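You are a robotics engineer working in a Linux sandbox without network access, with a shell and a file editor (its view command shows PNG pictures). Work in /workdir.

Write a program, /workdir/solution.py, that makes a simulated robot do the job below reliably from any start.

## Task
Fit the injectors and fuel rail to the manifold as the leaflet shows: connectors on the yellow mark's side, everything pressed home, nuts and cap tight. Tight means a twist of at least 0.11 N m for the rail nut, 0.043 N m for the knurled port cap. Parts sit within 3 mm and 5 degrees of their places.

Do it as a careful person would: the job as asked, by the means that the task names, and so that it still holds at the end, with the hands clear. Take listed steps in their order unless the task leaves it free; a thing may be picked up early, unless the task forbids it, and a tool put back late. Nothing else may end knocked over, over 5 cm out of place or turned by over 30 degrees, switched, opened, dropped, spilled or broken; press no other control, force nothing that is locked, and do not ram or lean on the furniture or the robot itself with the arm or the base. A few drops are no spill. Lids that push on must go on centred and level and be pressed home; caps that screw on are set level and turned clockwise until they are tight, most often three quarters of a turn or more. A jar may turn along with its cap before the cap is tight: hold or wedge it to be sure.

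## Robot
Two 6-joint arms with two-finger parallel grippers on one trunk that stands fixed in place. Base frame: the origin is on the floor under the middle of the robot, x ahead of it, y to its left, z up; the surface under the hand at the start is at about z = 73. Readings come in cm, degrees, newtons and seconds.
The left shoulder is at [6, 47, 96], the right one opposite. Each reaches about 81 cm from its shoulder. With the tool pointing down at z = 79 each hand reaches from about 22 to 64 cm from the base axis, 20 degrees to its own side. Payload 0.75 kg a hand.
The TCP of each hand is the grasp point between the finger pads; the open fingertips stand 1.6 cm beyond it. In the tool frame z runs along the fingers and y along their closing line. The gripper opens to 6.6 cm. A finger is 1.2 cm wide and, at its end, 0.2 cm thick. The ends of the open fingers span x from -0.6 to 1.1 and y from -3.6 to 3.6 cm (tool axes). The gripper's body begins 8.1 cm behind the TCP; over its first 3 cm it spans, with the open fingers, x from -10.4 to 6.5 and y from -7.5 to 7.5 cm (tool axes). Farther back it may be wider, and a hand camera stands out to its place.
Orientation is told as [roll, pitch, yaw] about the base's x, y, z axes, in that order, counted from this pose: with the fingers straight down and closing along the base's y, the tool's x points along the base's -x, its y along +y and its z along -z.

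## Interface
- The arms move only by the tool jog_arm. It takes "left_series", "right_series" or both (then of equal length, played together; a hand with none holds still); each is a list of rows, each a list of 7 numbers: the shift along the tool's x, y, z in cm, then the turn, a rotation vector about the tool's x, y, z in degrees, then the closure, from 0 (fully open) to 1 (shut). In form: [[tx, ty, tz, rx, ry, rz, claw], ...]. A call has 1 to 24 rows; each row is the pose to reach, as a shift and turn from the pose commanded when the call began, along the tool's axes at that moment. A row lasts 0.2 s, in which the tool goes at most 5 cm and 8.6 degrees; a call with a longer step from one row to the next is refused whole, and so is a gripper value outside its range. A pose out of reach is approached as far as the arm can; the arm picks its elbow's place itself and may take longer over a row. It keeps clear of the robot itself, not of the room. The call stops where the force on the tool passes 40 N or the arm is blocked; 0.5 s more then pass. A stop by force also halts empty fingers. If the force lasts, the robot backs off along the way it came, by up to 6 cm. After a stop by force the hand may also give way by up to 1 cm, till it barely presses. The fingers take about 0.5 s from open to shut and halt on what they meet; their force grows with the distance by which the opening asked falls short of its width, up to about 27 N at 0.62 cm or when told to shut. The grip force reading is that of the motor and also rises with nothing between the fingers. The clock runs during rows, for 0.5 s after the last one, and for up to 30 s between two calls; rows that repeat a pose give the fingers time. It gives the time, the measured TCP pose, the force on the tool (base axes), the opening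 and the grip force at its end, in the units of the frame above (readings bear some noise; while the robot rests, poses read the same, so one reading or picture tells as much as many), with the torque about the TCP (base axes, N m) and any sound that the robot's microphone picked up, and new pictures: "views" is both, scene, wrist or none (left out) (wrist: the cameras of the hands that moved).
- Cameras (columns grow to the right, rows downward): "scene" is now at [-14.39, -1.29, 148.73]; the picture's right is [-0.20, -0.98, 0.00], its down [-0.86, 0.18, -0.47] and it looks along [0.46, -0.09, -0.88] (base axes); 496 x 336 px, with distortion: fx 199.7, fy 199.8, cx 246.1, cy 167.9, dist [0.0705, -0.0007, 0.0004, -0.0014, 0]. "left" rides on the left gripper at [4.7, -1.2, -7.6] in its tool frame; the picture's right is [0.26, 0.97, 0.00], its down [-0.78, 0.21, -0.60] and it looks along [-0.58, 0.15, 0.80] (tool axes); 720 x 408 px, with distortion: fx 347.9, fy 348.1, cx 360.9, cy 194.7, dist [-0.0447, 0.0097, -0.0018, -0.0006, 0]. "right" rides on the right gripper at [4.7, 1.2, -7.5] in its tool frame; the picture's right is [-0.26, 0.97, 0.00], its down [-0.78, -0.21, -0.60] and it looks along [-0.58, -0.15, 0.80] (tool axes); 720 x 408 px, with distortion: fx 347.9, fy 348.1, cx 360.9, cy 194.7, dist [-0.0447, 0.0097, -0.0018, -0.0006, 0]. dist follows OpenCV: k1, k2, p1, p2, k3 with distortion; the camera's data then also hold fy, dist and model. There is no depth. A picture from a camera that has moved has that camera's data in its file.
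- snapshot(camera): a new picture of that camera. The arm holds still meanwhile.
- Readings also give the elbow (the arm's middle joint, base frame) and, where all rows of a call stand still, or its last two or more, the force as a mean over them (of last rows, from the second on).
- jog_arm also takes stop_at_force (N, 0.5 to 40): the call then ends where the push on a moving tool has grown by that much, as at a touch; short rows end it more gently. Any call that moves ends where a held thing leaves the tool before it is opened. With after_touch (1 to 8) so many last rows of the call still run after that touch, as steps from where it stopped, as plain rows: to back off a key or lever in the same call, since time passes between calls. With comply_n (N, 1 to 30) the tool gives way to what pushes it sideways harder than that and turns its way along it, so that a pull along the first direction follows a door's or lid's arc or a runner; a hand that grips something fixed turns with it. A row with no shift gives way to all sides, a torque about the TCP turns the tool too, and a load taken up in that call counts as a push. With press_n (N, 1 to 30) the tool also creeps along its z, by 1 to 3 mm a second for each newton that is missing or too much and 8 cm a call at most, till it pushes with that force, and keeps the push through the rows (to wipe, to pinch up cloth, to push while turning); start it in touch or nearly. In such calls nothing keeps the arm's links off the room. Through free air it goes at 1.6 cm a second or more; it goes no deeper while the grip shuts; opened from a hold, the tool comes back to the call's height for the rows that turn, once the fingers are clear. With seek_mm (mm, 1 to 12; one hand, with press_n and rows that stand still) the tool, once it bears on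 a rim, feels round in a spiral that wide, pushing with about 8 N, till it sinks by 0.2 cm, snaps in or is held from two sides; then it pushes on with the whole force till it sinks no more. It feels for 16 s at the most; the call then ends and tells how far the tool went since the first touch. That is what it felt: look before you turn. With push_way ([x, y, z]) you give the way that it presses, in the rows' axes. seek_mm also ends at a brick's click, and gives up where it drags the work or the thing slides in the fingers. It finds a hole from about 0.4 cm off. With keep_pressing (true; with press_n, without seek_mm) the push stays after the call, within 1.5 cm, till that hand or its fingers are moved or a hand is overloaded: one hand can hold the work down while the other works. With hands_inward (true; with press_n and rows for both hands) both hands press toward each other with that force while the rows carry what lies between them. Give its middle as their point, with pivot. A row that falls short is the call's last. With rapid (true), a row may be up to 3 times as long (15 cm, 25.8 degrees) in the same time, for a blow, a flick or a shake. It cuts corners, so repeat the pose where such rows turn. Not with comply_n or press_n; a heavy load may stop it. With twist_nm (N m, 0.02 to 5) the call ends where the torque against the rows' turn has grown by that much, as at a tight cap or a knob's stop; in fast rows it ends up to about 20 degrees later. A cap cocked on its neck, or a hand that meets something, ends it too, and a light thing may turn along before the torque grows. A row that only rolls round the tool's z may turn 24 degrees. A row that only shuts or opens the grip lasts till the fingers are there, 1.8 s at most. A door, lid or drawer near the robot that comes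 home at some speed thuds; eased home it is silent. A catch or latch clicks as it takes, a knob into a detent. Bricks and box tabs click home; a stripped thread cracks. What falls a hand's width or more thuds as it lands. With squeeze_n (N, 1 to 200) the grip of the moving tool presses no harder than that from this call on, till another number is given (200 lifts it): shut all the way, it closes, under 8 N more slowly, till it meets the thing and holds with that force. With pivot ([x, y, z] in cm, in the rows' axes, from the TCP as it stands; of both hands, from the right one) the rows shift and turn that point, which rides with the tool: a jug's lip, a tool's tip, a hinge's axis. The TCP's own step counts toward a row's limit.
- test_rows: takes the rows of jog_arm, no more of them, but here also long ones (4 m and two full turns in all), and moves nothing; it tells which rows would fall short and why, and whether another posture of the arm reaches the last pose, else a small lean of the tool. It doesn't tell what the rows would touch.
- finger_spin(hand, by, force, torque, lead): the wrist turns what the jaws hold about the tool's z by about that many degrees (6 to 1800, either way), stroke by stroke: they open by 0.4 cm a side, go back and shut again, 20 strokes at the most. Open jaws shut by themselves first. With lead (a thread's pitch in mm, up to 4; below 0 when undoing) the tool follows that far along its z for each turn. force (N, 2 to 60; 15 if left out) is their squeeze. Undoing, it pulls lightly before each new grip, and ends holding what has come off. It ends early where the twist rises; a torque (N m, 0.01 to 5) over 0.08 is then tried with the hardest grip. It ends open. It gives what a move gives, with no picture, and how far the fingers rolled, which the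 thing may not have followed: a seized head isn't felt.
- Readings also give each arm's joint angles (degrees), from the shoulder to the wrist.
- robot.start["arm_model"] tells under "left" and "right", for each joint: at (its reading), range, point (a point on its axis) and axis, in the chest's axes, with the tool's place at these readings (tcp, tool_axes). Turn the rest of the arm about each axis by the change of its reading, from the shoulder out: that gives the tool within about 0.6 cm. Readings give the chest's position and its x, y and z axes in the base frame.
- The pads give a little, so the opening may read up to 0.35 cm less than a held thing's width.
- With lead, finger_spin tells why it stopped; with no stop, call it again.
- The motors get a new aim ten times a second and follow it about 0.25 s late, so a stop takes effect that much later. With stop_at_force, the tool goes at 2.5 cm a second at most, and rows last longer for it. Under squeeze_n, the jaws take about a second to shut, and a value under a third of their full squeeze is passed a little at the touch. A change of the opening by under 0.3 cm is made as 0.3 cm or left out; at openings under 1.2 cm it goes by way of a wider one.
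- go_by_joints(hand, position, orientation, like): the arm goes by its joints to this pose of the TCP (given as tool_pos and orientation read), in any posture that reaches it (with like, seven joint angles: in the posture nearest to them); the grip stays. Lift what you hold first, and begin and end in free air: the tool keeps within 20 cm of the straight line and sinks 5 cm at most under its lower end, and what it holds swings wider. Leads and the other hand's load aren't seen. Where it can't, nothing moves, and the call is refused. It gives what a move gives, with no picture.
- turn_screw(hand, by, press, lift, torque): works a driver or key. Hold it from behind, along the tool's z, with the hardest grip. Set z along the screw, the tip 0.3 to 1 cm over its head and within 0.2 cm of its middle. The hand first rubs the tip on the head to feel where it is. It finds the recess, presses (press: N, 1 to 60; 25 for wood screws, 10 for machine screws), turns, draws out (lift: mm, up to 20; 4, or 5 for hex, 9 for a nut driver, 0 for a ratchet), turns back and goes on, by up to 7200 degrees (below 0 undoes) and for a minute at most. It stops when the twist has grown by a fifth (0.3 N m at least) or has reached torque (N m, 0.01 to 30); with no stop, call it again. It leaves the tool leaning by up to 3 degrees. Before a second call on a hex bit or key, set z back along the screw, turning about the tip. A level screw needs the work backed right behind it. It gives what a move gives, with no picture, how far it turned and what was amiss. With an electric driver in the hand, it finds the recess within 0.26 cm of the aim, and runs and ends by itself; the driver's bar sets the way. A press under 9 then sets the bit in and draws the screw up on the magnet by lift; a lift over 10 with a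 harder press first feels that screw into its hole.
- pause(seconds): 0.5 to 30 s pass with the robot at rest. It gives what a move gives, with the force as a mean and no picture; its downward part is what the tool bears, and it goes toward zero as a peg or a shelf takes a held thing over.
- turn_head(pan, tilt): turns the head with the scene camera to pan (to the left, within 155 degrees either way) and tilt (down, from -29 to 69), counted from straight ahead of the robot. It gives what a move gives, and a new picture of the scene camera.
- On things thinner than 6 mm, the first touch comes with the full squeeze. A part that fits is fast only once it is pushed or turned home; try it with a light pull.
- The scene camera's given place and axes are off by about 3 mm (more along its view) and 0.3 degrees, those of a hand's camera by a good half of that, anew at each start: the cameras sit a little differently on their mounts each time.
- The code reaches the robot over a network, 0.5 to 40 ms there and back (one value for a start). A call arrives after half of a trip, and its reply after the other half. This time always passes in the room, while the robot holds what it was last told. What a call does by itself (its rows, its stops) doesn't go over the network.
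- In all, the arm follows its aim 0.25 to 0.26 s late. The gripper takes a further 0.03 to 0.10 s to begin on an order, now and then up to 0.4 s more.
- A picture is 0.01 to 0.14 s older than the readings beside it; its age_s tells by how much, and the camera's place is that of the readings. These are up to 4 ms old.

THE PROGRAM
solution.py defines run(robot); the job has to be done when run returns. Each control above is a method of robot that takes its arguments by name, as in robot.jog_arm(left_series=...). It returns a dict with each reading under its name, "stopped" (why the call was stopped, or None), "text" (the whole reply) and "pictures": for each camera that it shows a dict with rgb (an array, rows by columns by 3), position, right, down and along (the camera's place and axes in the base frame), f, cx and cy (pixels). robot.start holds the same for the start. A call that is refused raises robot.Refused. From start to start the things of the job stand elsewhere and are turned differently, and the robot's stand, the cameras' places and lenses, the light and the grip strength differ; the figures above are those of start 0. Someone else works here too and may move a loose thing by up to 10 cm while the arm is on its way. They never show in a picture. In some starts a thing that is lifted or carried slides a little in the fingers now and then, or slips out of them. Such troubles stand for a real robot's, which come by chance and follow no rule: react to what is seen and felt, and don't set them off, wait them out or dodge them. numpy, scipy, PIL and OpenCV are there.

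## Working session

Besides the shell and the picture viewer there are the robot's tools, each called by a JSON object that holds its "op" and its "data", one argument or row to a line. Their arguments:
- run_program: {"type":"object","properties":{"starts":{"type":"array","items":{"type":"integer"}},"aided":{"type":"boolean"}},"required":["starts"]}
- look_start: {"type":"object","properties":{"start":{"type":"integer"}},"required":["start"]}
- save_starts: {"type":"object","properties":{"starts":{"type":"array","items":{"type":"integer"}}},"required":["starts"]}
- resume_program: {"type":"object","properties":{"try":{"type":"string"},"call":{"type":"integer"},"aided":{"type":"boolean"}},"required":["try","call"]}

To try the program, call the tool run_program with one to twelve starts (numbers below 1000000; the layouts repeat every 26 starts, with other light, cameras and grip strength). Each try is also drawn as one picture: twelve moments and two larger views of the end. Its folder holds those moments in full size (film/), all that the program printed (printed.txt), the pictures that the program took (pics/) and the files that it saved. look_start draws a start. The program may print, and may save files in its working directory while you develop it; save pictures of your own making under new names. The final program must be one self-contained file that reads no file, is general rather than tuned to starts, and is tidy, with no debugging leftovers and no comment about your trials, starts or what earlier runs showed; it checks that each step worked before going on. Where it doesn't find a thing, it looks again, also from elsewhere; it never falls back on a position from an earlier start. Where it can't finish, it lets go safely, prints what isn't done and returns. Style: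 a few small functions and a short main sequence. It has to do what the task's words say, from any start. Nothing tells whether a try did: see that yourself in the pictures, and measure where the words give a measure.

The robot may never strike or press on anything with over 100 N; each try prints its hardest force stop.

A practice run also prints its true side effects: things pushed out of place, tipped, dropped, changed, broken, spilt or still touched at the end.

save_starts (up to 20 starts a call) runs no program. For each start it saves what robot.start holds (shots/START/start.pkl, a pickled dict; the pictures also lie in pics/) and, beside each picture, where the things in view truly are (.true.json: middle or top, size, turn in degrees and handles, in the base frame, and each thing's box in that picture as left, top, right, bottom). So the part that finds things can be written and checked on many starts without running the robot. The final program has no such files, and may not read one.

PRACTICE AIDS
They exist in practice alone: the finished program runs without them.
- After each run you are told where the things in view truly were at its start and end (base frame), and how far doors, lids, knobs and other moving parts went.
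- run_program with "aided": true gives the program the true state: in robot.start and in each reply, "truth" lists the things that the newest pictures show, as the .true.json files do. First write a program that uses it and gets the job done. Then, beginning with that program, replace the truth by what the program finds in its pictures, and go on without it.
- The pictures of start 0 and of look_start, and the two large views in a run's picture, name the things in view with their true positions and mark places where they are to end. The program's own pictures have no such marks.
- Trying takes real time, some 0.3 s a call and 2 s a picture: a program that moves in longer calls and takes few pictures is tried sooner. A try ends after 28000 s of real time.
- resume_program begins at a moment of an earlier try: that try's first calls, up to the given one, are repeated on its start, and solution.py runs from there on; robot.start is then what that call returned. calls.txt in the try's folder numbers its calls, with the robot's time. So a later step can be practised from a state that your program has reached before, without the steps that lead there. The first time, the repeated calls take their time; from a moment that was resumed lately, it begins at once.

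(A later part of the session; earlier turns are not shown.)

```bash
cd /workdir; cat src/i_steps.py dev/devtail.py dev/go.sh dev/build.py dev/n.sh dev/show.py dev/calls.py dev/lib.py
```

```text
# ---------------------------------------------------------------- the steps of the leaflet

@dataclass
class Step:
    kind: Kind
    seats: np.ndarray       # in the manifold's frame
    entry: float            # the height over the seat at which the part meets it
    depth: float            # the height to which it goes without force
    place: Callable
    fasten: Callable = None


RAIL_SEAT = at(0, 0, [8.8])
STEPS = (
    Step(SEAL, lifted(3.77, PORTS), 0.56, 0.2, insert, press_seal),
    Step(INJECTOR, lifted(3.1, PORTS), 1.75, 0.45, insert, press_injector),
    Step(SPACER, lifted(POST_TOP, STUDS), STUD_TOP - POST_TOP, 0.3, insert),
    Step(RAIL, RAIL_SEAT, 1.65, 0.4, insert, press_rail),
    Step(NUT, RAIL_SEAT @ lifted(RAIL_TOP, STUDS), 1.15, 0.66, start_thread,
         partial(screw_down, pitch=0.125, torque=0.13)),
    Step(REGULATOR, RAIL_SEAT @ at(0, -RAIL_END, RAIL_TOP), 1.3, 0.5, insert, snap_in),
    Step(CAP, RAIL_SEAT @ at(0, RAIL_END, 3.7), 1.0, 0.3, start_thread, partial(screw_down, pitch=0.1, torque=0.05)),
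)


def check_seat(bench, step, thing, seat):
    """Look whether a part that was last near its seat is on it."""
    kind, doubt = step.kind, np.array((1, 1, 4, 0.04, 0.04, 0.1))
    views = bench.look(carry(seat, kind.shape.bounds[1] * UP), 15 + 0.5 * kind.size, thing)
    for view in views:
        view.pose = inv(sense_shift(bench, view, kind, seat[:3, 3])) @ view.pose
    poses = lifted(RANDOM.uniform(0, step.depth + 0.2, 400), seat) @ rz(RANDOM.uniform(0, 360, 400) * (kind is INJECTOR))
    T, score = search(views, kind.shape, poses, doubt)
    T, match = fit_edges(views, kind.shape, T, doubt, blockers=bench.others(thing), reaches=(5, 3))
    thing.fitted = score * match > 0.15 and apart(T[:2, 3], seat[:2, 3]) < 0.3
    thing.pose = T if thing.fitted else thing.pose
    note("check seat", kind.name, thing.fitted, score, match, (T - seat)[:3, 3], rotation_of(inv(seat) @ T), tell(thing))


def recover(bench, step, seat):
    """After trouble: empty the hand, and find out what became of the part."""
    free_hand(bench.busy)
    if bench.work:
        bench.work.setbacks += 1
        if apart(bench.work.pose[:2, 3], seat[:2, 3]) < 2:
            check_seat(bench, step, bench.work, seat)


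def fit(bench, step, seat):
    """Put a part on its seat, unless it is there already, and fasten it."""
    if not (bench.work and bench.work.fitted):
        bench.sounds.clear()
        step.place(bench, step, seat)
    if step.fasten:
        step.fasten(bench, bench.work, seat)
    let_go(bench.busy)
    bench.work.pose = seat
    note("DONE", step.kind.name, peek(bench.busy, bench.work))


def clear_the_way(bench, step, seat):
    """Move those parts for a late step that the fitted rail would put out of reach."""
    rail = Thing(RAIL, bench.manifold.pose @ RAIL_SEAT[0], True)
    for thing in bench.all(step.kind):
        if is_cramped(bench.arms, thing, rail) and bench.inspect(thing):
            bench.work, move = thing, plan(bench.arms, thing, seat, by_table=True)
            pick_up(bench, thing, move)
            lay(move.arm, move.target)


def persist(bench, action, step, seat):
    """Carry out an action, picking up again after trouble; tells whether it worked."""
    bench.work = None
    for attempt in range(7):
        try:
            if attempt:
                recover(bench, step, seat)
            action(bench, step, seat)
            return True
        except (Trouble, bench.robot.Refused) as trouble:
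            print(f"Trouble: {trouble}")
            note("TROUBLE", trouble)
    return False


def assemble(bench):
    bench.survey()
    for step in STEPS[4:]:
        persist(bench, clear_the_way, step, bench.manifold.pose @ step.seats[0])
    for step in STEPS:
        for seat in sorted(bench.manifold.pose @ step.seats, key=lambda T: abs(T[1, 3])):
            if not persist(bench, fit, step, seat):
                return
            yield step.kind.name


def run(robot):
    bench, undone = Bench(robot), [step.kind.name for step in STEPS for _ in step.seats]
    try:
        for name in assemble(bench):
            undone.remove(name)
        free_hand(bench.busy)
        bench.busy.park()
    except (Trouble, robot.Refused) as trouble:
        print(f"Trouble: {trouble}")
    print("Not fitted: " + ", ".join(undone) if undone else "All parts are fitted.")


import pickle, time, traceback, os, json
np.set_printoptions(precision=2, suppress=True, linewidth=200)
cv2.setNumThreads(1)
CALLS, CROPS, TRUTH, STATE = [0], [], [], dict(pages=0)
NOTES, OUT = open('notes.txt', 'w'), open('out.pkl', 'wb')
def note(*a):
    a = [round(float(x), 2) if isinstance(x, (float, np.floating)) else x for x in a]
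    NOTES.write(' '.join(map(str, [f"[{CALLS[0]}]", *a])) + '\n'); NOTES.flush()
class Spy:
    def __init__(s, robot): s._r = robot; s.start = robot.start; s.Refused = robot.Refused
    def __getattr__(s, name):
        f = getattr(s._r, name)
        def call(**kw):
            try: rep = f(**kw)
            finally: CALLS[0] += 1
            extra = [l for l in rep['text'].split('\n') if not l.startswith(('left_', 'right_', 'chest', 'head', 'clock', 'truth', 'taken')) and 'joints allow' not in l and 'stops so far' not in l]
            pickle.dump(('log', (CALLS[0], name, kw, {k: v for k, v in rep.items() if k not in ('pictures', 'text') and (k != 'truth' or name == 'snapshot')}, extra)), OUT)
            if (extra or rep.get('stopped')) and 'torque grew' not in str(rep.get('stopped')): note('   !', name, ' | '.join(extra).replace('the commanded pose is now the measured one', '')[:300])
            if 'truth' in rep: TRUTH[:] = rep['truth']
            if CALLS[0] > STATE.get('limit', 3500): raise SystemError('call limit')
            return rep
        return call
def tell(thing):
    c = carry(thing.pose, thing.shape.corners); c = (c.min(0) + c.max(0)) / 2
    ts = [t for t in TRUTH if t['name'].endswith(thing.kind.name)]
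    if not ts: return ''
    t = min(ts, key=lambda t: apart(t['centre'], c))
    return f"| true {t['centre'][:2]} z {t['foot_top_z']} tilt {t['tilt']} yaw {t['yaw']:.0f} mine-true {(c - t['centre']).round(1)}"
def peek(arm, thing):
    if not TRUTH: return ''
    arm.snap(); return tell(thing)
def feel(arm, start, home):
    r = arm.reply; D = arm.pose @ inv(start)
    return f"({yaw_of(D):.0f} w{arm.width:.2f} M{np.array(r[arm.side + '_wrist_torque'])[2]:.2f} d{apart(carry(D, home[:3, 3])[:2], home[:2, 3]):.2f}{'*' if r['stopped'] else ''})"
def crop(v, P, cm, items, label, size=200):
    u = v.project(np.array(P, float)[None])[0]; scale = size / 2 / (cm * v.focus[0] / apart(P, v.eye))
    M = np.array([[scale, 0, size / 2 - scale * u[0]], [0, scale, size / 2 - scale * u[1]]])
    im = cv2.warpAffine(v.rgb, M, (size, size), flags=cv2.INTER_CUBIC)
    for shape, T, blockers in items:
        for p in v.outline(shape, T, blockers)[1]:
            cv2.circle(im, tuple((16 * (M @ np.r_[p, 1])).astype(int)), 8, (255, 0, 255), -1, cv2.LINE_AA, 4)
    cv2.putText(im, f'{CALLS[0]} {label}', (2, 11), 0, 0.4, (255, 255, 0), 1, cv2.LINE_AA)
    return im
def keep_crop(view, thing, label):
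    CROPS.append(crop(view, thing.middle, min(0.6 * thing.kind.size + 0.8, 9), [(thing.shape, thing.pose, ())], label))
    if len(CROPS) == 45: flush_crops()
def flush_crops():
    if CROPS:
        ims = CROPS + [0 * CROPS[0]] * (-len(CROPS) % 9)
        cv2.imwrite(f"fits{STATE['pages']}.jpg", np.vstack([np.hstack(ims[i:i + 9]) for i in range(0, len(ims), 9)])[..., ::-1], [1, 90])
        STATE['pages'] += 1; CROPS.clear()
_sense_grip = sense_grip
def sense_grip(arm, view):
    r = _sense_grip(arm, view); keep_crop(view, arm.held, 'hand'); return r
_snap = Arm.snap
def snap(self):
    v = _snap(self)
    d = {k: x for k, x in v.__dict__.items() if k not in ('smooth', 'colours')}
    d.update(call=CALLS[0], tool=self.pose, mount=self.mount, width=self.width, side=self.side, grip=self.grip, held=self.held and self.held.kind.name,
             things=[(t.kind.name, t.pose, t.fitted) for t in self.things], truth=list(TRUTH))
    d['rgb'] = cv2.imencode('.jpg', d['rgb'][..., ::-1], [cv2.IMWRITE_JPEG_QUALITY, 93, cv2.IMWRITE_JPEG_SAMPLING_FACTOR, cv2.IMWRITE_JPEG_SAMPLING_FACTOR_444])[1]; d['free'] = cv2.imencode('.png', d['free'])[1]
    pickle.dump(('view', d), OUT); OUT.flush()
    return v
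Arm.snap = snap
KINDS = {k.name: k for k in LOOSE + (MANIFOLD, LEAFLET, base_plate().kind)}
def checkpoint(b, label, **extra):
    things = b.things + [b.work] * (b.work is not None and b.work not in b.things)
    st = dict(call=CALLS[0], things=[dict(t.__dict__, kind=t.kind.name) for t in things], n=len(b.things), busy=b.busy and b.busy.side, extra=extra, sounds=b.sounds,
              work=b.work and things.index(b.work), random=RANDOM.bit_generator.state, count=STATE['count'],
              arms=[dict({k: v for k, v in a.__dict__.items() if k not in ('robot', 'things', 'held', 'reply', 'sounds')}, held=a.held and b.things.index(a.held)) for a in b.arms])
    pickle.dump(st, open(f'ck_{CALLS[0]}.pkl', 'wb')); note('CHECKPOINT', label, 'cpu', round(time.process_time()))
def restore(b, robot):
    st = pickle.load(open(open('/workdir/dev/resume.txt').read().strip(), 'rb')); CALLS[0] = st['call']
    b.robot = robot; things = []; b.sounds = st['sounds']; RANDOM.bit_generator.state = st['random']
    for d in st['things']:
        t = Thing(KINDS[d['kind']], d['pose']); t.__dict__.update(d, kind=t.kind); things.append(t)
    b.arms, b.things, b.work = [], things[:st['n']], st['work'] and things[st['work']]
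    for d in st['arms']:
        a = Arm.__new__(Arm); a.__dict__.update(d); a.robot, a.things, a.sounds = robot, b.things, b.sounds
        a.held = d['held'] and b.things[d['held']]; a.read(robot.start); b.arms.append(a)
    b.busy = next((a for a in b.arms if a.side == st['busy']), None)
    STATE.update(skip=st['count'], work=b.work, trouble=st['extra'].get('trouble'))
_persist, _recover, _run = persist, recover, run
def recover(b, step, seat):
    checkpoint(b, 'trouble', trouble=True); _recover(b, step, seat)
def persist(b, action, step, seat):
    STATE['count'] = STATE.get('count', 0) + 1
    if STATE['count'] < STATE.get('skip', 0): return True
    if STATE['count'] >= STATE.get('skip', 0) + STATE.get('steps', 99): raise SystemError('enough')
    def act(b, step, seat):
        if STATE.pop('trouble', None): b.work = STATE['work']; raise Trouble('resumed')
        action(b, step, seat)
    if not STATE.get('trouble') and (action is fit or STATE['count'] == 1): checkpoint(b, 'before ' + step.kind.name)
    return _persist(b, act, step, seat)
def run(robot):
    robot = Spy(robot)
    try:
        if robot.start['clock'] > 0:
            Bench.__init__, Bench.survey = restore, lambda b: None
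        _run(robot)
    except Exception:
        note(traceback.format_exc()[-1500:]); print(traceback.format_exc()[-300:])
    flush_crops(); OUT.flush()
    note('cpu', time.process_time())
#!/bin/bash
# go.sh [run call [steps]]
cd /workdir; python3 dev/build.py dev/devtail.py
if [ -n "$3" ]; then echo "STATE['steps']=$3" >> solution.py; fi
python3 -m py_compile solution.py; python3 -m pyflakes solution.py 2>/dev/null | grep -v "redefinition\|imported but"
if [ -n "$1" ]; then ls /workdir/runs/$1*/ck_$2.pkl | tee dev/resume.txt; fi
import glob,sys
src=''.join(open(f).read() for f in sorted(glob.glob('/workdir/src/[a-y]_*.py')))
for f in sys.argv[1:]: src+=open(f).read()
open('/workdir/solution.py','w').write(src)
#!/bin/bash
# n.sh run from to [pattern]
awk -v a=$2 -v b=$3 '{c=substr($1,2)+0; if(c>=a&&c<=b) print}' /workdir/runs/$1/notes.txt | grep -v "] settle\|] manifold" | grep -E "${4:-.}" | cut -c1-210
exec(open('/workdir/dev/lib.py').read())
def records(d):
    f=open(f'/workdir/runs/{d}/out.pkl','rb')
    while True:
        try: yield pickle.load(f)
        except Exception: return
def toview(k):
    v=View.__new__(View);v.__dict__.update(k);v.rgb=cv2.imdecode(k['rgb'],1)[...,::-1].copy();v.free=cv2.imdecode(k['free'],0);return v
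def kept(d,calls=None): return [toview(k) for t,k in records(d) if t=='view' and (calls is None or k['call'] in calls)]
def logs(d): return [k for t,k in records(d) if t=='log']
KINDS={k.name:k for k in LOOSE+(MANIFOLD,LEAFLET,base_plate().kind)}
def things_of(v): return [Thing(KINDS[n],T,f) for n,T,f in v.things]
def load_ck(path):
    st=pickle.load(open(path,'rb'));things=[]
    for d in st['things']:
        t=Thing(KINDS[d['kind']],d['pose']);t.__dict__.update(d,kind=t.kind);things.append(t)
    arms=[]
    for d in st['arms']:
        a=Arm.__new__(Arm);a.__dict__.update(d);a.things=things;a.held=d['held'] and things[d['held']];arms.append(a)
    return things,arms
if __name__=='__main__':
    want=[]
    for a in sys.argv[2:]:
        if a.isdigit(): want.append(int(a))
        elif a[0].isdigit(): x,y=a.split('-');want+=range(int(x),int(y)+1)
    full='full' in sys.argv
    ims=[]
    for v in kept(sys.argv[1],want):
            cx=400 if v.side=='left' else 320
            im=v.rgb
            if 'model' in sys.argv: im=draw(v,[(t.shape,t.pose) for t in things_of(v)[3:] if apart(t.middle,v.eye)<35],1)
            im=(im if full else cv2.resize(im[20:260,cx-140:cx+140],None,fx=1.15,fy=1.15,interpolation=cv2.INTER_CUBIC)).copy()
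            cv2.putText(im,str(v.call),(2,14),0,0.5,(255,255,0),1,cv2.LINE_AA);ims.append(im)
    n=2 if full else 5
    ims+=[0*ims[0]]*(-len(ims)%n if len(ims)>n else 0)
    cv2.imwrite('v/o.jpg',np.vstack([np.hstack(ims[i:i+n]) for i in range(0,len(ims),n)])[...,::-1],[1,88])
exec(open('/workdir/dev/show.py').read().split("if __name__")[0])
import re
d=sys.argv[1];a,b=map(int,sys.argv[2:4])
ck=sorted(glob.glob(f'runs/{d}/ck_*'),key=lambda f:int(re.search(r'ck_(\d+)',f)[1]))[0]
things,arms=load_ck(ck)
for c,name,kw,rep,ex in logs(d):
    if a<=c<=b and name=='jog_arm':
        A=arms['right_series' in kw];A.sounds=[];A.read(dict(rep,text=''));T=A.pose;rows=kw[A.side+'_series']
        print(c,A.side[0],len(rows),'claw',round(rows[-1][6],2),'tip',carry(T,(PAD_X,0,TIP_Z)),'z',T[:3,2],'F',A.force,'w',A.width,rep[A.side+'_grip_force'],'t',rep['clock'],(rep['stopped'] or '')[:60])
import glob,pickle,json,sys,time
sys.path.insert(0,'/workdir/v');from mont import mont
for _f in sorted(glob.glob('/workdir/src/[a-z]_*.py')): exec(compile(open(_f).read(),_f,'exec'))
np.set_printoptions(precision=2,suppress=True,linewidth=170)
def draw(view,items,scale=2):
    im=cv2.resize(view.rgb,None,fx=scale,fy=scale,interpolation=cv2.INTER_CUBIC)
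    for shape,T in items:
        _,uv,n=view.outline(shape,T)
        for p,q in zip(uv,n):
            t=q[::-1]*[1,-1]*0.5
            cv2.line(im,tuple((((p-t)+.5)*scale*16-8).astype(int)),tuple((((p+t)+.5)*scale*16-8).astype(int)),(255,0,255) ,1,cv2.LINE_AA,4)
    return im
def crop(v,P,cm=4,size=240,items=()):
    P=np.array(P,float);u=v.project(P[None])[0];half=cm*v.focus[0]/apart(P,v.eye);scale=size/2/half
    M=np.array([[scale,0,size/2-scale*u[0]],[0,scale,size/2-scale*u[1]]])
    im=cv2.warpAffine(v.rgb,M,(size,size),flags=cv2.INTER_CUBIC)
    for shape,T in items:
        _,uv,n=v.outline(shape,T)
        for p in uv:
            cv2.circle(im,tuple((16*(M@np.r_[p,1])).astype(int)),8,(255,0,255),-1,cv2.LINE_AA,4)
    return im
def oldviews():
    out=[]
    for d in pickle.load(open('/workdir/dev/views3.pkl','rb')):
        if d['width']<6.4: continue
        v=View.__new__(View);v.rgb=d['rgb'];v.free=d['free'];v.pose=d['T'];v.dist=d['dist'];K=d['K'];v.focus=np.array([K[0,0],K[1,1]]);v.centre=K[:2,2].copy();v.run=d['run'];v.i=d['i'];out.append(v)
    return out
def note(*a): print(*[round(float(x),2) if isinstance(x,(float,np.floating)) else x for x in a])
def unpack(ds):
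    out=[]
    for d in ds:
        v=View.__new__(View);v.__dict__.update(d);out.append(v)
    return out
NAMES={'tested injector':'injector','orange injector seal':'seal','rail spacer':'spacer','rail nut':'nut','red fuel rail':'rail','pressure regulator':'regulator','drilled board':'board','knurled port cap':'cap','leaflet':'leaflet'}
def truth(s):
    out=[]
    for f in glob.glob(f'/workdir/shots/{s%26}/pics/*.true.json'):
        j=json.load(open(f))
        for t in (j if isinstance(j,list) else j['things']):
            if not any(o[0]==NAMES[t['name']] and apart(o[1],t['centre'])<0.1 for o in out): out.append((NAMES[t['name']],np.array(t['centre']),t.get('tilt',0)))
    return out
def bbc(t):
    c=carry(t.pose,t.shape.corners);return (c.min(0)+c.max(0))/2
def loadrun(d):
    o=pickle.load(open(f'/workdir/runs/{d}/out.pkl','rb'))
    K={k.name:k for k in LOOSE+(MANIFOLD,LEAFLET)}
    things=[base_plate()]+[Thing(K[n],T,True) for n,T in o['things'][1:]]
    return o,unpack(o['left']['views'])+unpack(o['right']['views']),things
def fakearms(o,things):
    arms=[]
    for side in('left','right'):
        A=Arm.__new__(Arm);A.side=side;A.sign=1 if side=='left' else -1;A.shoulder=np.array([6,47*A.sign,96.]);A.things=things
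        A.errors=o[side]['errors'];A.mount=o[side]['mount'];A.held=None;A.opening=WIDE;arms.append(A)
    return arms
```

```bash
cd /workdir; for s in 1 4 5 8 12 17 22 26; do echo "== $s"; grep -E "TROUBLE|DONE|Traceback|Error" runs/029_start$s/notes.txt | cut -c1-130 | head -40; done
```

```text
== 1
[158] DONE seal | true [46.5, 4.0] z [76.8, 77.9] tilt 0 yaw -118 mine-true [-0.3 -0.1  0. ]
[237] DONE seal | true [46.5, -4.0] z [76.8, 78.0] tilt 4 yaw -74 mine-true [-0.3 -0.1 -0.1]
[295] DONE seal | true [46.5, 12.0] z [76.8, 78.0] tilt 3 yaw -29 mine-true [-0.3 -0.1 -0.1]
[349] DONE seal | true [46.5, -12.0] z [76.8, 77.9] tilt 0 yaw 125 mine-true [-0.2 -0.1  0. ]
[386] TROUBLE the injector is no longer where it was
[438] DONE injector | true [45.5, 4.0] z [76.1, 83.1] tilt 0 yaw -89 mine-true [-0.3 -0.1  0. ]
[495] DONE injector | true [45.5, -4.0] z [76.1, 83.1] tilt 1 yaw -90 mine-true [-0.3 -0.1  0. ]
[526] TROUBLE the injector is no longer where it was
[535] TROUBLE the injector is no longer where it was
[545] TROUBLE the injector is no longer where it was
[553] TROUBLE the injector is no longer where it was
[562] TROUBLE the injector is no longer where it was
[571] TROUBLE the injector is no longer where it was
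[581] TROUBLE the injector is no longer where it was
== 4
[110] TROUBLE the cap is no longer where it was
[160] DONE seal | true [41.5, -1.0] z [76.8, 77.9] tilt 1 yaw -35 mine-true [ 0.7  0.3 -0.1]
[202] DONE seal | true [41.5, 6.9] z [76.8, 77.9] tilt 0 yaw 168 mine-true [0.6 0.4 0. ]
[247] DONE seal | true [41.5, -9.1] z [76.8, 77.9] tilt 0 yaw -135 mine-true [0.7 0.4 0. ]
[316] DONE seal | true [41.5, -17.0] z [76.8, 77.9] tilt 0 yaw -10 mine-true [0.8 0.3 0. ]
[396] TROUBLE the fingers missed the injector
[469] TROUBLE the injector does not go into its seat
[535] DONE injector | true [40.5, -1.0] z [76.1, 83.1] tilt 0 yaw -91 mine-true [ 0.7  0.3 -0. ]
[549] TROUBLE there is no way to get hold of the injector
[553] TROUBLE there is no way to get hold of the injector
[608] DONE injector | true [40.5, 7.0] z [76.1, 83.1] tilt 0 yaw -90 mine-true [ 0.6  0.3 -0. ]
[622] TROUBLE there is no way to get hold of the injector
[667] TROUBLE there is no way to get hold of the injector
[692] TROUBLE there is no way to get hold of the injector
[756] TROUBLE there is no way to get hold of the injector
[761] TROUBLE there is no way to get hold of the injector
[765] TROUBLE there is no way to get hold of the injector
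[898] TROUBLE there is no way to get hold of the injector
== 5
[97] TROUBLE the regulator slipped from the fingers
[157] DONE seal | true [56.5, -4.0] z [76.8, 77.9] tilt 0 yaw -51 mine-true [0.6 0.3 0. ]
[184] TROUBLE the seal has slid too far in the fingers
[208] TROUBLE the fingers missed the seal
[267] DONE seal | true [56.5, 3.9] z [76.8, 77.9] tilt 0 yaw 36 mine-true [0.6 0.4 0. ]
[290] TROUBLE the fingers missed the seal
[577] TROUBLE no loose seal was found
[724] TROUBLE the seal is no longer where it was
[752] TROUBLE the seal is no longer where it was
[978] TROUBLE no loose seal was found
[1103] TROUBLE the seal is no longer where it was
[1118] TROUBLE there is no way to get hold of the seal
== 8
[144] DONE seal | true [41.5, -13.0] z [76.8, 77.9] tilt 0 yaw 59 mine-true [0.8 0.1 0. ]
[218] DONE seal | true [41.5, -21.0] z [76.8, 77.9] tilt 0 yaw -23 mine-true [0.7 0.1 0. ]
[267] DONE seal | true [41.5, -29.0] z [76.8, 77.9] tilt 0 yaw 93 mine-true [0.7 0.1 0. ]
[335] DONE seal | true [41.5, -37.1] z [76.8, 77.9] tilt 0 yaw -57 mine-true [0.7 0.2 0. ]
[387] DONE injector | true [40.5, -13.0] z [76.1, 83.1] tilt 0 yaw -89 mine-true [ 0.8  0.1 -0. ]
[457] DONE injector | true [40.5, -21.0] z [76.1, 83.1] tilt 0 yaw -89 mine-true [0.8 0.1 0. ]
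[505] DONE injector | true [40.5, -29.0] z [76.1, 83.1] tilt 0 yaw -90 mine-true [0.7 0.1 0. ]
[510] TROUBLE there is no way to get hold of the injector
[514] TROUBLE there is no way to get hold of the injector
[518] TROUBLE there is no way to get hold of the injector
[522] TROUBLE there is no way to get hold of the injector
[526] TROUBLE there is no way to get hold of the injector
[530] TROUBLE there is no way to get hold of the injector
[534] TROUBLE there is no way to get hold of the injector
== 12
[174] TROUBLE the seal does not go into its seat
[229] DONE seal | true [41.5, -13.0] z [76.8, 77.9] tilt 0 yaw 69 mine-true [0.8 0.5 0. ]
[296] DONE seal | true [41.5, -21.0] z [76.8, 77.9] tilt 0 yaw 0 mine-true [0.8 0.5 0. ]
[369] DONE seal | true [41.5, -29.0] z [76.8, 77.9] tilt 0 yaw 33 mine-true [0.8 0.5 0. ]
[412] DONE seal | true [41.5, -37.0] z [76.8, 77.9] tilt 0 yaw -84 mine-true [0.8 0.5 0. ]
[471] DONE injector | true [40.5, -13.1] z [76.1, 83.1] tilt 0 yaw -87 mine-true [0.8 0.6 0. ]
[544] DONE injector | true [40.5, -21.0] z [76.1, 83.1] tilt 0 yaw -89 mine-true [0.8 0.5 0. ]
[579] TROUBLE the injector is no longer where it was
[656] DONE injector | true [40.5, -29.0] z [76.1, 83.1] tilt 0 yaw -88 mine-true [0.8 0.5 0. ]
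[666] TROUBLE the injector is no longer where it was
[728] DONE injector | true [40.5, -37.0] z [76.1, 83.1] tilt 0 yaw -90 mine-true [0.8 0.5 0. ]
[756] DONE spacer | true [45.6, -17.0] z [82.0, 84.5] tilt 0 yaw 126 mine-true [ 0.9  0.5 -0.1]
[788] DONE spacer | true [45.7, -33.0] z [82.0, 84.5] tilt 0 yaw 31 mine-true [ 0.8  0.5 -0.1]
[850] DONE rail | true [43.7, -24.1] z [81.8, 86.5] tilt 0 yaw -90 mine-true [ 0.8  0.4 -0. ]
[878] TROUBLE the nut slipped from the fingers
[1047] DONE nut | true [45.7, -17.0] z [85.0, 86.0] tilt 0 yaw -26 mine-true [0.8 0.5 0.1]
[1071] TROUBLE the nut slipped from the fingers
[1238] DONE nut | true [45.7, -33.0] z [85.0, 86.0] tilt 0 yaw 52 mine-true [0.8 0.5 0.1]
[1314] TROUBLE the regulator is no longer where it was
[1524] TROUBLE the regulator slipped from the fingers
[1636] DONE regulator | true [41.5, -39.3] z [85.1, 90.3] tilt 0 yaw -75 mine-true [ 0.8  0.5 -0. ]
[1751] DONE cap | true [41.5, -10.7] z [85.5, 87.0] tilt 0 yaw 1 mine-true [ 0.8  0.5 -0.1]
== 17
== 22
[103] TROUBLE there is no way to get hold of the nut
[107] TROUBLE there is no way to get hold of the nut
[111] TROUBLE there is no way to get hold of the nut
[115] TROUBLE there is no way to get hold of the nut
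[119] TROUBLE there is no way to get hold of the nut
[123] TROUBLE there is no way to get hold of the nut
[174] DONE seal | true [41.5, -1.0] z [76.8, 77.9] tilt 0 yaw 110 mine-true [0.5 0.1 0. ]
[241] TROUBLE the seal does not go into its seat
[300] DONE seal | true [41.5, 7.0] z [76.8, 77.9] tilt 0 yaw 176 mine-true [0.5 0.1 0. ]
[354] DONE seal | true [41.5, -9.0] z [76.8, 77.9] tilt 0 yaw 124 mine-true [0.4 0.1 0. ]
[398] DONE seal | true [41.5, -17.0] z [76.8, 77.9] tilt 0 yaw -123 mine-true [0.4 0.1 0. ]
[433] TROUBLE the injector is no longer where it was
[473] TROUBLE the injector is no longer where it was
[483] TROUBLE the injector is no longer where it was
[546] DONE injector | true [40.5, -1.0] z [76.1, 83.1] tilt 0 yaw -91 mine-true [0.5 0.1 0. ]
[556] TROUBLE the injector is no longer where it was
[566] TROUBLE the injector is no longer where it was
[574] TROUBLE the injector is no longer where it was
[583] TROUBLE the injector is no longer where it was
[592] TROUBLE the injector is no longer where it was
[602] TROUBLE the injector is no longer where it was
[610] TROUBLE the injector is no longer where it was
== 26
[161] DONE seal | true [46.5, -1.0] z [76.8, 77.9] tilt 0 yaw -143 mine-true [0.9 1.  0. ]
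[231] TROUBLE the seal does not go into its seat
[248] TROUBLE the seal is no longer where it was
[304] DONE seal | true [46.5, -9.0] z [76.8, 78.0] tilt 3 yaw -91 mine-true [ 0.9  1.  -0.1]
[350] DONE seal | true [46.5, 7.0] z [76.8, 77.9] tilt 0 yaw 98 mine-true [0.9 1.  0. ]
[428] DONE seal | true [46.5, -17.0] z [76.8, 77.9] tilt 0 yaw 115 mine-true [0.9 1.  0. ]
[461] TROUBLE the injector is no longer where it was
[514] DONE injector | true [45.5, -1.0] z [76.1, 83.1] tilt 0 yaw -90 mine-true [0.9 1.  0. ]
[583] DONE injector | true [45.5, -9.0] z [76.1, 83.1] tilt 0 yaw -90 mine-true [0.9 1.  0. ]
[619] TROUBLE the injector is no longer where it was
[627] TROUBLE the injector is no longer where it was
[635] TROUBLE the injector is no longer where it was
[643] TROUBLE the injector is no longer where it was
[693] DONE injector | true [45.5, 7.0] z [76.1, 83.1] tilt 0 yaw -90 mine-true [0.9 1.  0. ]
[787] DONE injector | true [45.5, -17.0] z [76.1, 83.1] tilt 0 yaw -90 mine-true [1. 1. 0.]
[827] DONE spacer | true [50.7, 3.0] z [82.0, 84.5] tilt 0 yaw 118 mine-true [ 0.9  1.  -0.1]
[860] DONE spacer | true [50.7, -13.0] z [82.0, 84.5] tilt 0 yaw 99 mine-true [ 0.9  1.  -0.1]
[932] DONE rail | true [48.6, -4.1] z [81.8, 86.5] tilt 0 yaw -90 mine-true [ 1.  1. -0.]
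[1152] DONE nut | true [50.7, 3.0] z [85.0, 86.0] tilt 0 yaw -131 mine-true [0.9 1.  0.1]
[1378] DONE nut | true [50.7, -13.0] z [85.0, 86.0] tilt 0 yaw -68 mine-true [0.9 1.  0.1]
[1693] TROUBLE no loose regulator was found
[1846] TROUBLE the left arm fell short of its goal
[1847] TROUBLE the left arm fell short of its goal
[1848] TROUBLE the left arm fell short of its goal
[1849] TROUBLE the left arm fell short of its goal
[1850] TROUBLE the left arm fell short of its goal
[1851] TROUBLE the left arm fell short of its goal
```

```bash
cd /workdir; dev/n.sh 029_start4 316 480 | cut -c1-190 | head -90
```

```text
[316] DONE seal | true [41.5, -17.0] z [76.8, 77.9] tilt 0 yaw -10 mine-true [0.8 0.3 0. ]
[316] CHECKPOINT before injector cpu 66
[322] inspect injector 0.13 [53.56  6.49 73.94] 89.78 | true [47.6, 9.9] z [71.4, 78.0] tilt 61 yaw 88 mine-true [ 0.1  0.3 -1. ]
[328] find injector missing 1 [0.16]
[332] inspect injector 0.45 [33.43 28.92 73.84] 89.98 | true [36.4, 27.4] z [73.0, 74.7] tilt 90 yaw -145 mine-true [-0.1 -0.5 -0.1]
[332] plan injector left direct cost 2.61 1.82 pitch 52.5 top True hold 0
[334] hover 0.62 0.47 [-0.18  0.13  0.  ] [ 0.95 -0.78 -0.99]
[336] hover 0.6 0.37 [-0.01  0.02 -0.01] [ 0.5  -0.16 -0.14]
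[341] UNSETTLED [-11.9    0.1    0.08]
[342] shut 1.21 32.8 [-0.18  0.16 -0.38] [ 0.12 -0.15  0.19]
[347] SLID 1 [0.46 0.52 0.25] [0.43 0.51 0.33] [-0.06  0.05  0.  ] [0.25 4.58 0.89]
[347]    in hand | true [41.2, 0.3] z [80.5, 87.8] tilt 4 yaw -167 mine-true [ 0.9  0.2 -0.1]
[350] in hand 0 [0.53 0.53 0.25] [0.51 0.51 0.35] [ 0.01 -0.    0.01] [-0.01  0.26 -0.18]
[350]    in hand | true [41.0, 0.1] z [78.9, 86.2] tilt 6 yaw -167 mine-true [ 0.8  0.2 -0.2]
[357] in hand 0 [0.53 0.53 0.25] [0.49 0.49 0.33] [-0.01 -0.    0.05] [-0.03 -2.19  0.28]
[357]    in hand | true [41.1, 0.1] z [77.7, 85.1] tilt 8 yaw -166 mine-true [ 1.   0.2 -0.2]
[357] lowered [ 0.2  -0.05  1.61] [ 0.8 -2.7  7. ]
[359] in hand 0 [0.54 0.54 0.28] [0.5  0.5  0.39] [ 0.03 -0.    0.05] [-0.04 -0.04  0.27]
[359]    in hand | true [41.1, 0.0] z [78.6, 86.0] tilt 8 yaw -167 mine-true [ 1.   0.2 -0.2]
[364] UNSETTLED [0.24 0.11 0.13 0.07 0.18]
[366] in hand 0 [0.51 0.49 0.27] [0.5  0.49 0.36] [ 0.05 -0.01  0.13] [-0.02 -2.42 -1.31]
[366]    in hand | true [40.9, 0.0] z [77.7, 85.2] tilt 10 yaw -166 mine-true [ 1.1  0.3 -0.1]
[366] lowered [ 0.08 -0.08  1.73] [-2.4  4.8  9.8]
[368] in hand 0 [0.51 0.51 0.29] [0.47 0.47 0.36] [ 0.06 -0.01  0.08] [ 0.   -0.02  0.06]
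[368]    in hand | true [40.9, 0.2] z [78.1, 85.6] tilt 11 yaw -166 mine-true [ 1.   0.2 -0.1]
[371] in hand 0 [0.5  0.47 0.29] [0.47 0.46 0.4 ] [ 0.04 -0.02  0.01] [ 0.3  -2.47  0.02]
[371]    in hand | true [40.9, 0.1] z [77.6, 85.2] tilt 13 yaw -164 mine-true [ 1.1  0.3 -0.1]
[371] lowered [ 0.13 -0.02  1.71] [-3.4  7.2 10.3]
[373] in hand 0 [0.51 0.46 0.29] [0.48 0.44 0.4 ] [ 0.01 -0.    0.  ] [-0.25 -0.89 -0.  ]
[373]    in hand | true [40.9, 0.3] z [78.0, 85.6] tilt 14 yaw -164 mine-true [ 1.1  0.3 -0.1]
[380] in hand 0 [0.43 0.44 0.28] [0.42 0.42 0.4 ] [ 0.02 -0.    0.02] [ 0.32 -4.03 -0.18]
[380]    in hand | true [40.8, 0.2] z [77.2, 84.8] tilt 17 yaw -163 mine-true [ 1.3  0.2 -0.2]
[380] lowered [0.04 0.02 1.25] [-4.  11.8  6. ]
[383] plan stroke right 0.16 15.0 6
[396] width 0.0 1.25
[396] TROUBLE the fingers missed the injector
[396] CHECKPOINT trouble cpu 81
[402] check seat injector False 0.01 0.35 [-0.19  0.07  1.01] [  4.34   0.29 146.9 ] | true [43.0, -1.2] z [76.5, 80.1] tilt 89 yaw -23 mine-true [-1.2  1.6  1.4]
[407] inspect injector 0.4 [38.23 41.43 73.95] 89.59 | true [40.3, 43.8] z [73.0, 74.7] tilt 90 yaw -76 mine-true [ 0.8 -0.   0.1]
[407] plan injector left direct cost 0.24 1.55 pitch 45.0 top True hold 0
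[409] hover 0.63 0.36 [-0.01 -0.04 -0.04] [-0.02  0.5   0.28]
[411] hover 0.6 0.25 [-0.02 -0.01  0.02] [-0.29 -0.06  0.05]
[417] shut 1.22 33.2 [ 0.14 -0.02 -0.06] [ 0.19 -0.12  0.08]
[418] travel room -0.51 -0.71
[421] in hand 0 [0.54 0.47 0.28] [0.46 0.41 0.4 ] [0.04 0.03 0.03] [-0.73  4.16  0.29]
[421]    in hand | true [41.8, 0.5] z [80.3, 87.7] tilt 7 yaw -179 mine-true [ 0.8  0.  -0.1]
[425] in hand 0 [0.5  0.46 0.29] [0.48 0.47 0.38] [-0.01 -0.03  0.01] [-1.76 -0.38  0.02]
[425]    in hand | true [41.2, 0.4] z [78.5, 85.9] tilt 7 yaw -179 mine-true [ 0.7  0.1 -0.1]
[433] in hand 0 [0.54 0.45 0.26] [0.47 0.45 0.33] [0.03 0.   0.06] [-0.75 -2.5   0.28]
[433]    in hand | true [41.5, 0.1] z [77.6, 85.1] tilt 8 yaw -179 mine-true [ 0.8  0.1 -0.1]
[433] lowered [0.18 0.05 1.75] [-5.  11.4 10.7]
[435] in hand 0 [0.54 0.53 0.27] [0.5  0.48 0.34] [-0.01 -0.02  0.  ] [-0.46 -0.64  0.37]
[435]    in hand | true [41.4, 0.2] z [77.8, 85.3] tilt 9 yaw -179 mine-true [ 0.8  0.2 -0.1]
[443] in hand 0 [0.56 0.49 0.2 ] [0.47 0.4  0.27] [0.03 0.   0.07] [-0.56 -2.43  0.37]
[443]    in hand | true [41.5, 0.1] z [77.7, 85.1] tilt 8 yaw 180 mine-true [0.8 0.1 0. ]
[443] lowered [ 0.13 -0.05  1.87] [ 0.9 -2.7  8.2]
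[445] in hand 0 [0.58 0.58 0.29] [0.48 0.48 0.39] [ 0.02 -0.01  0.05] [-0.15 -0.43  0.36]
[445]    in hand | true [41.5, 0.0] z [78.3, 85.7] tilt 8 yaw 180 mine-true [0.8 0.2 0.1]
[450] in hand 0 [0.56 0.52 0.22] [0.42 0.38 0.31] [ 0.03 -0.02  0.05] [-0.48 -3.15  0.82]
[450]    in hand | true [41.4, 0.1] z [77.6, 85.1] tilt 11 yaw 179 mine-true [0.9 0.1 0.1]
[450] lowered [ 0.16 -0.06  1.94] [-0.4  2.1 10.8]
[452] in hand 0 [0.52 0.51 0.25] [0.42 0.4  0.32] [-0.01 -0.03 -0.01] [-0.01 -0.83  0.64]
[452]    in hand | true [41.5, 0.0] z [77.9, 85.4] tilt 11 yaw 179 mine-true [0.8 0.2 0.1]
[458] in hand 0 [0.58 0.55 0.25] [0.47 0.41 0.34] [ 0.01 -0.05  0.01] [ 1.03 -3.25  0.67]
[458]    in hand | true [41.4, 0.2] z [77.6, 85.1] tilt 13 yaw 178 mine-true [0.9 0.1 0. ]
[458] lowered [ 0.09 -0.05  1.86] [-5.2  9.7 11.1]
[460] in hand 0 [0.57 0.55 0.26] [0.45 0.43 0.33] [ 0.03 -0.02  0.05] [-0.09 -0.66 -0.13]
[460]    in hand | true [41.4, 0.3] z [77.9, 85.4] tilt 13 yaw 178 mine-true [0.9 0.2 0.2]
[466] UNSETTLED [0.32 0.15 0.1  0.1  0.18]
[468] in hand 0 [0.51 0.54 0.26] [0.41 0.41 0.36] [ 0.03 -0.01 -0.01] [-0.69 -3.86  0.13]
[468]    in hand | true [41.5, 0.0] z [77.6, 85.2] tilt 17 yaw 177 mine-true [1. 0. 0.]
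[468] lowered [ 0.23 -0.2   1.86] [-4.1 11.8 10.1]
[469] TROUBLE the injector does not go into its seat
[469] CHECKPOINT trouble cpu 91
[472] in hand 0 [0.52 0.54 0.12] [0.56 0.6  0.17] [0.07 0.01 0.04] [-0.1  -0.86  0.49]
[472]    in hand | true [40.5, 25.3] z [75.3, 78.8] tilt 103 yaw 81 mine-true [ 1.4  0.1 -0.2]
```

```bash
cd /workdir; dev/n.sh 029_start26 860 1152 | cut -c1-200 | grep -v "UNSETT" | head -70; dev/n.sh 029_start26 960 1152 UNSET | wc -l
```

```text
[860] DONE spacer | true [50.7, -13.0] z [82.0, 84.5] tilt 0 yaw 99 mine-true [ 0.9  1.  -0.1]
[860] CHECKPOINT before rail cpu 141
[864] inspect rail 0.44 [30.15 -6.79 73.09] 0.43 | true [31.6, -6.9] z [73.0, 77.7] tilt 0 yaw -91 mine-true [0.7 1.  0.1]
[864] plan rail right direct cost 0.0 0.22 pitch 15.0 top True hold 4
[868] hover 0.71 0.54 [ 0.15  0.03 -0.29] [ 0.33  0.56 -0.06]
[870] hover 0.63 0.5 [ 0.02 -0.02 -0.03] [-0.08  0.01 -0.03]
[875] shut 2.15 32.8 [0.07 0.11 0.12] [-0.19  0.14 -0.08]
[878] in hand 0 [0.73 0.73 0.4 ] [0.91 0.91 0.5 ] [-0.1  -0.02  0.19] [-1.06  0.51 -0.09]
[878]    in hand | true [48.6, -3.9] z [86.3, 91.1] tilt 0 yaw -90 mine-true [ 1.   0.9 -0. ]
[884] in hand 0 [0.74 0.74 0.71] [0.92 0.92 0.88] [-0.03  0.    0.03] [-0.07  0.17 -0.04]
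[884]    in hand | true [48.5, -4.2] z [84.4, 89.7] tilt 2 yaw -90 mine-true [ 1.  1. -0.]
[890] in hand 0 [0.74 0.74 0.65] [0.92 0.92 0.79] [-0.01  0.    0.01] [ 0.01  0.03 -0.05]
[890]    in hand | true [48.6, -4.1] z [82.3, 87.4] tilt 2 yaw -90 mine-true [ 1.   1.  -0.1]
[890] lowered [0.04 0.   0.64] [1.1 0.4 2.9]
[896] push 2.0 [ 4. 13. 19. 21. 24.] [0.2  0.21 0.24 0.25 0.27] [ 0.06 -0.  ] [ 4.3  4.1 25.8]
[912] push 5.0 [ 5. 15. 15. 20. 22. 30.] [0.54 0.56 0.56 0.56 0.56 0.57] [-0.08 -0.08] [-2.7 -2.8 35.5]
[913] pressed -0.07 tilt 8.06
[930]    ! jog_arm stopped in row 3 (right hand): the force on the tool passed its limit at 40 N (the readings are from after the stop); 
[930] push 5.1 [ 4. 10. 15. 20. 22. -5.] [0.02 0.02 0.02 0.03 0.02 0.  ] [0.01 0.02] [-4.9 -5.4  0.1]
[930] pressed 0.24 tilt 40.03
[932] DONE rail | true [48.6, -4.1] z [81.8, 86.5] tilt 0 yaw -90 mine-true [ 1.  1. -0.]
[932] CHECKPOINT before nut cpu 144
[937] inspect nut 0.37 [ 61.37 -25.03  72.96] 0.9 | true [60.4, -26.1] z [73.0, 74.0] tilt 0 yaw -149 mine-true [ 1.   1.1 -0. ]
[937] plan nut right direct cost 0.3 5.47 pitch 30.0 top False hold 0
[940] hover 0.58 0.72 [-0.09 -0.02 -0.02] [-0.71  0.5  -0.  ]
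[942] hover 0.56 0.7 [-0.02 -0.03  0.02] [-0.76  0.62 -0.01]
[946] shut 1.3 32.5 [-0.12  0.    0.01] [ 0.24 -0.01 -0.08]
[950] in hand 0 [0.54 0.55 0.41] [0.91 0.92 0.73] [0.1  0.01 0.01] [ 0.39 -0.17 -0.  ]
[950]    in hand | true [50.5, 3.3] z [88.9, 89.9] tilt 1 yaw -135 mine-true [ 0.9  0.9 -0.1]
[954] in hand 0 [0.54 0.54 0.37] [0.91 0.91 0.65] [ 0.03 -0.   -0.02] [ 0.17 -0.09 -0.01]
[954]    in hand | true [50.5, 2.9] z [87.5, 88.6] tilt 1 yaw -136 mine-true [ 0.9  1.  -0.1]
[961] set down [0.02 0.13 0.61] [-11.1 -17.4  -1.5]
[963] pulled 0.2 [-14.7 -24.7 -14.7] | true [50.7, 3.0] z [85.7, 86.7] tilt 0 yaw 165 mine-true [0.7 1.1 0.1]
[966] plan stroke left 0.6 30.0 8
[979] stroke 0.62 (0 w1.30 M0.17 d0.00) (-120 w1.30 M0.08 d0.05) 
[985] stroke 0.58 (-0 w1.30 M-0.07 d0.00) (-120 w1.30 M0.14 d0.10) 
[995] stroke 0.54 (0 w1.30 M-0.15 d0.00) (-120 w1.30 M0.10 d0.07) 
[1003] stroke 0.49 (0 w1.30 M-0.07 d0.00) (-120 w1.30 M0.09 d0.07) 
[1009] stroke 0.45 (0 w1.30 M-0.12 d0.00) (-120 w1.30 M0.11 d0.06) 
[1015] stroke 0.41 (-0 w1.30 M-0.04 d0.00) (-120 w1.30 M0.09 d0.06) 
[1025] stroke 0.37 (-0 w1.30 M0.16 d0.00) (-120 w1.30 M-0.09 d0.08) 
[1033] stroke 0.33 (-0 w1.30 M-0.11 d0.00) (-120 w1.30 M-0.05 d0.09) 
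[1043] stroke 0.29 (-0 w1.28 M0.06 d0.00) (-120 w1.28 M0.10 d0.09) 
[1053] stroke 0.24 (-0 w1.30 M0.13 d0.00) (-120 w1.30 M0.15 d0.09) 
[1059] stroke 0.2 (-0 w1.30 M-0.13 d0.00) (-120 w1.30 M0.14 d0.04) 
[1065] stroke 0.16 (0 w1.30 M0.17 d0.00) (-120 w1.30 M0.12 d0.08) 
[1071] stroke 0.12 (-0 w1.30 M-0.14 d0.00) (-120 w1.30 M0.10 d0.07) 
[1082] stroke 0.08 (-0 w1.30 M0.12 d0.00) (-120 w1.30 M0.15 d0.12) | true [50.7, 3.0] z [85.1, 86.1] tilt 0 yaw -75 mine-true [0.9 1.  0.7]
[1093] stroke 0.04 (-0 w1.30 M0.14 d0.00) (-120 w1.30 M0.09 d0.06) | true [50.7, 3.0] z [85.1, 86.1] tilt 0 yaw 164 mine-true [0.9 1.  0.7]
[1100] stroke -0.01 (0 w1.30 M0.18 d0.00) (-120 w1.30 M0.08 d0.06) | true [50.7, 3.0] z [85.1, 86.1] tilt 0 yaw 44 mine-true [0.9 1.  0.7]
[1111] stroke -0.05 (0 w1.30 M0.05 d0.00) (-120 w1.30 M0.12 d0.08) | true [50.7, 3.0] z [85.0, 86.0] tilt 0 yaw -75 mine-true [0.9 1.  0.8]
[1123] stroke -0.07 (-0 w1.30 M0.12 d0.00) (-56 w1.33 M0.05 d0.06*) (-57 w1.33 M0.07 d0.09*) | true [50.7, 3.0] z [85.0, 86.0] tilt 0 yaw -130 mine-true [0.9 1.  0.8]
[1135]    ! jog_arm stopped in row 17 (left hand): the held thing left the tool; 
[1137] stroke -0.11 (0 w1.33 M0.32 d0.00) (-119 w0.00 M0.10 d1.08*) | true [50.7, 3.0] z [85.0, 86.0] tilt 0 yaw -130 mine-true [0.9 1.  0.8]
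[1148]    ! jog_arm stopped in row 3 (left hand): the held thing left the tool; 
[1150] stroke -0.12 (0 w1.30 M0.04 d0.00) (-0 w1.30 M-0.12 d0.10*) (-17 w0.00 M-0.13 d0.31*) | true [50.7, 3.0] z [85.0, 86.0] tilt 0 yaw -131 mine-true [0.9 1.  0.8]
[1152] DONE nut | true [50.7, 3.0] z [85.0, 86.0] tilt 0 yaw -131 mine-true [0.9 1.  0.1]
[1152] CHECKPOINT before nut cpu 148
9
```

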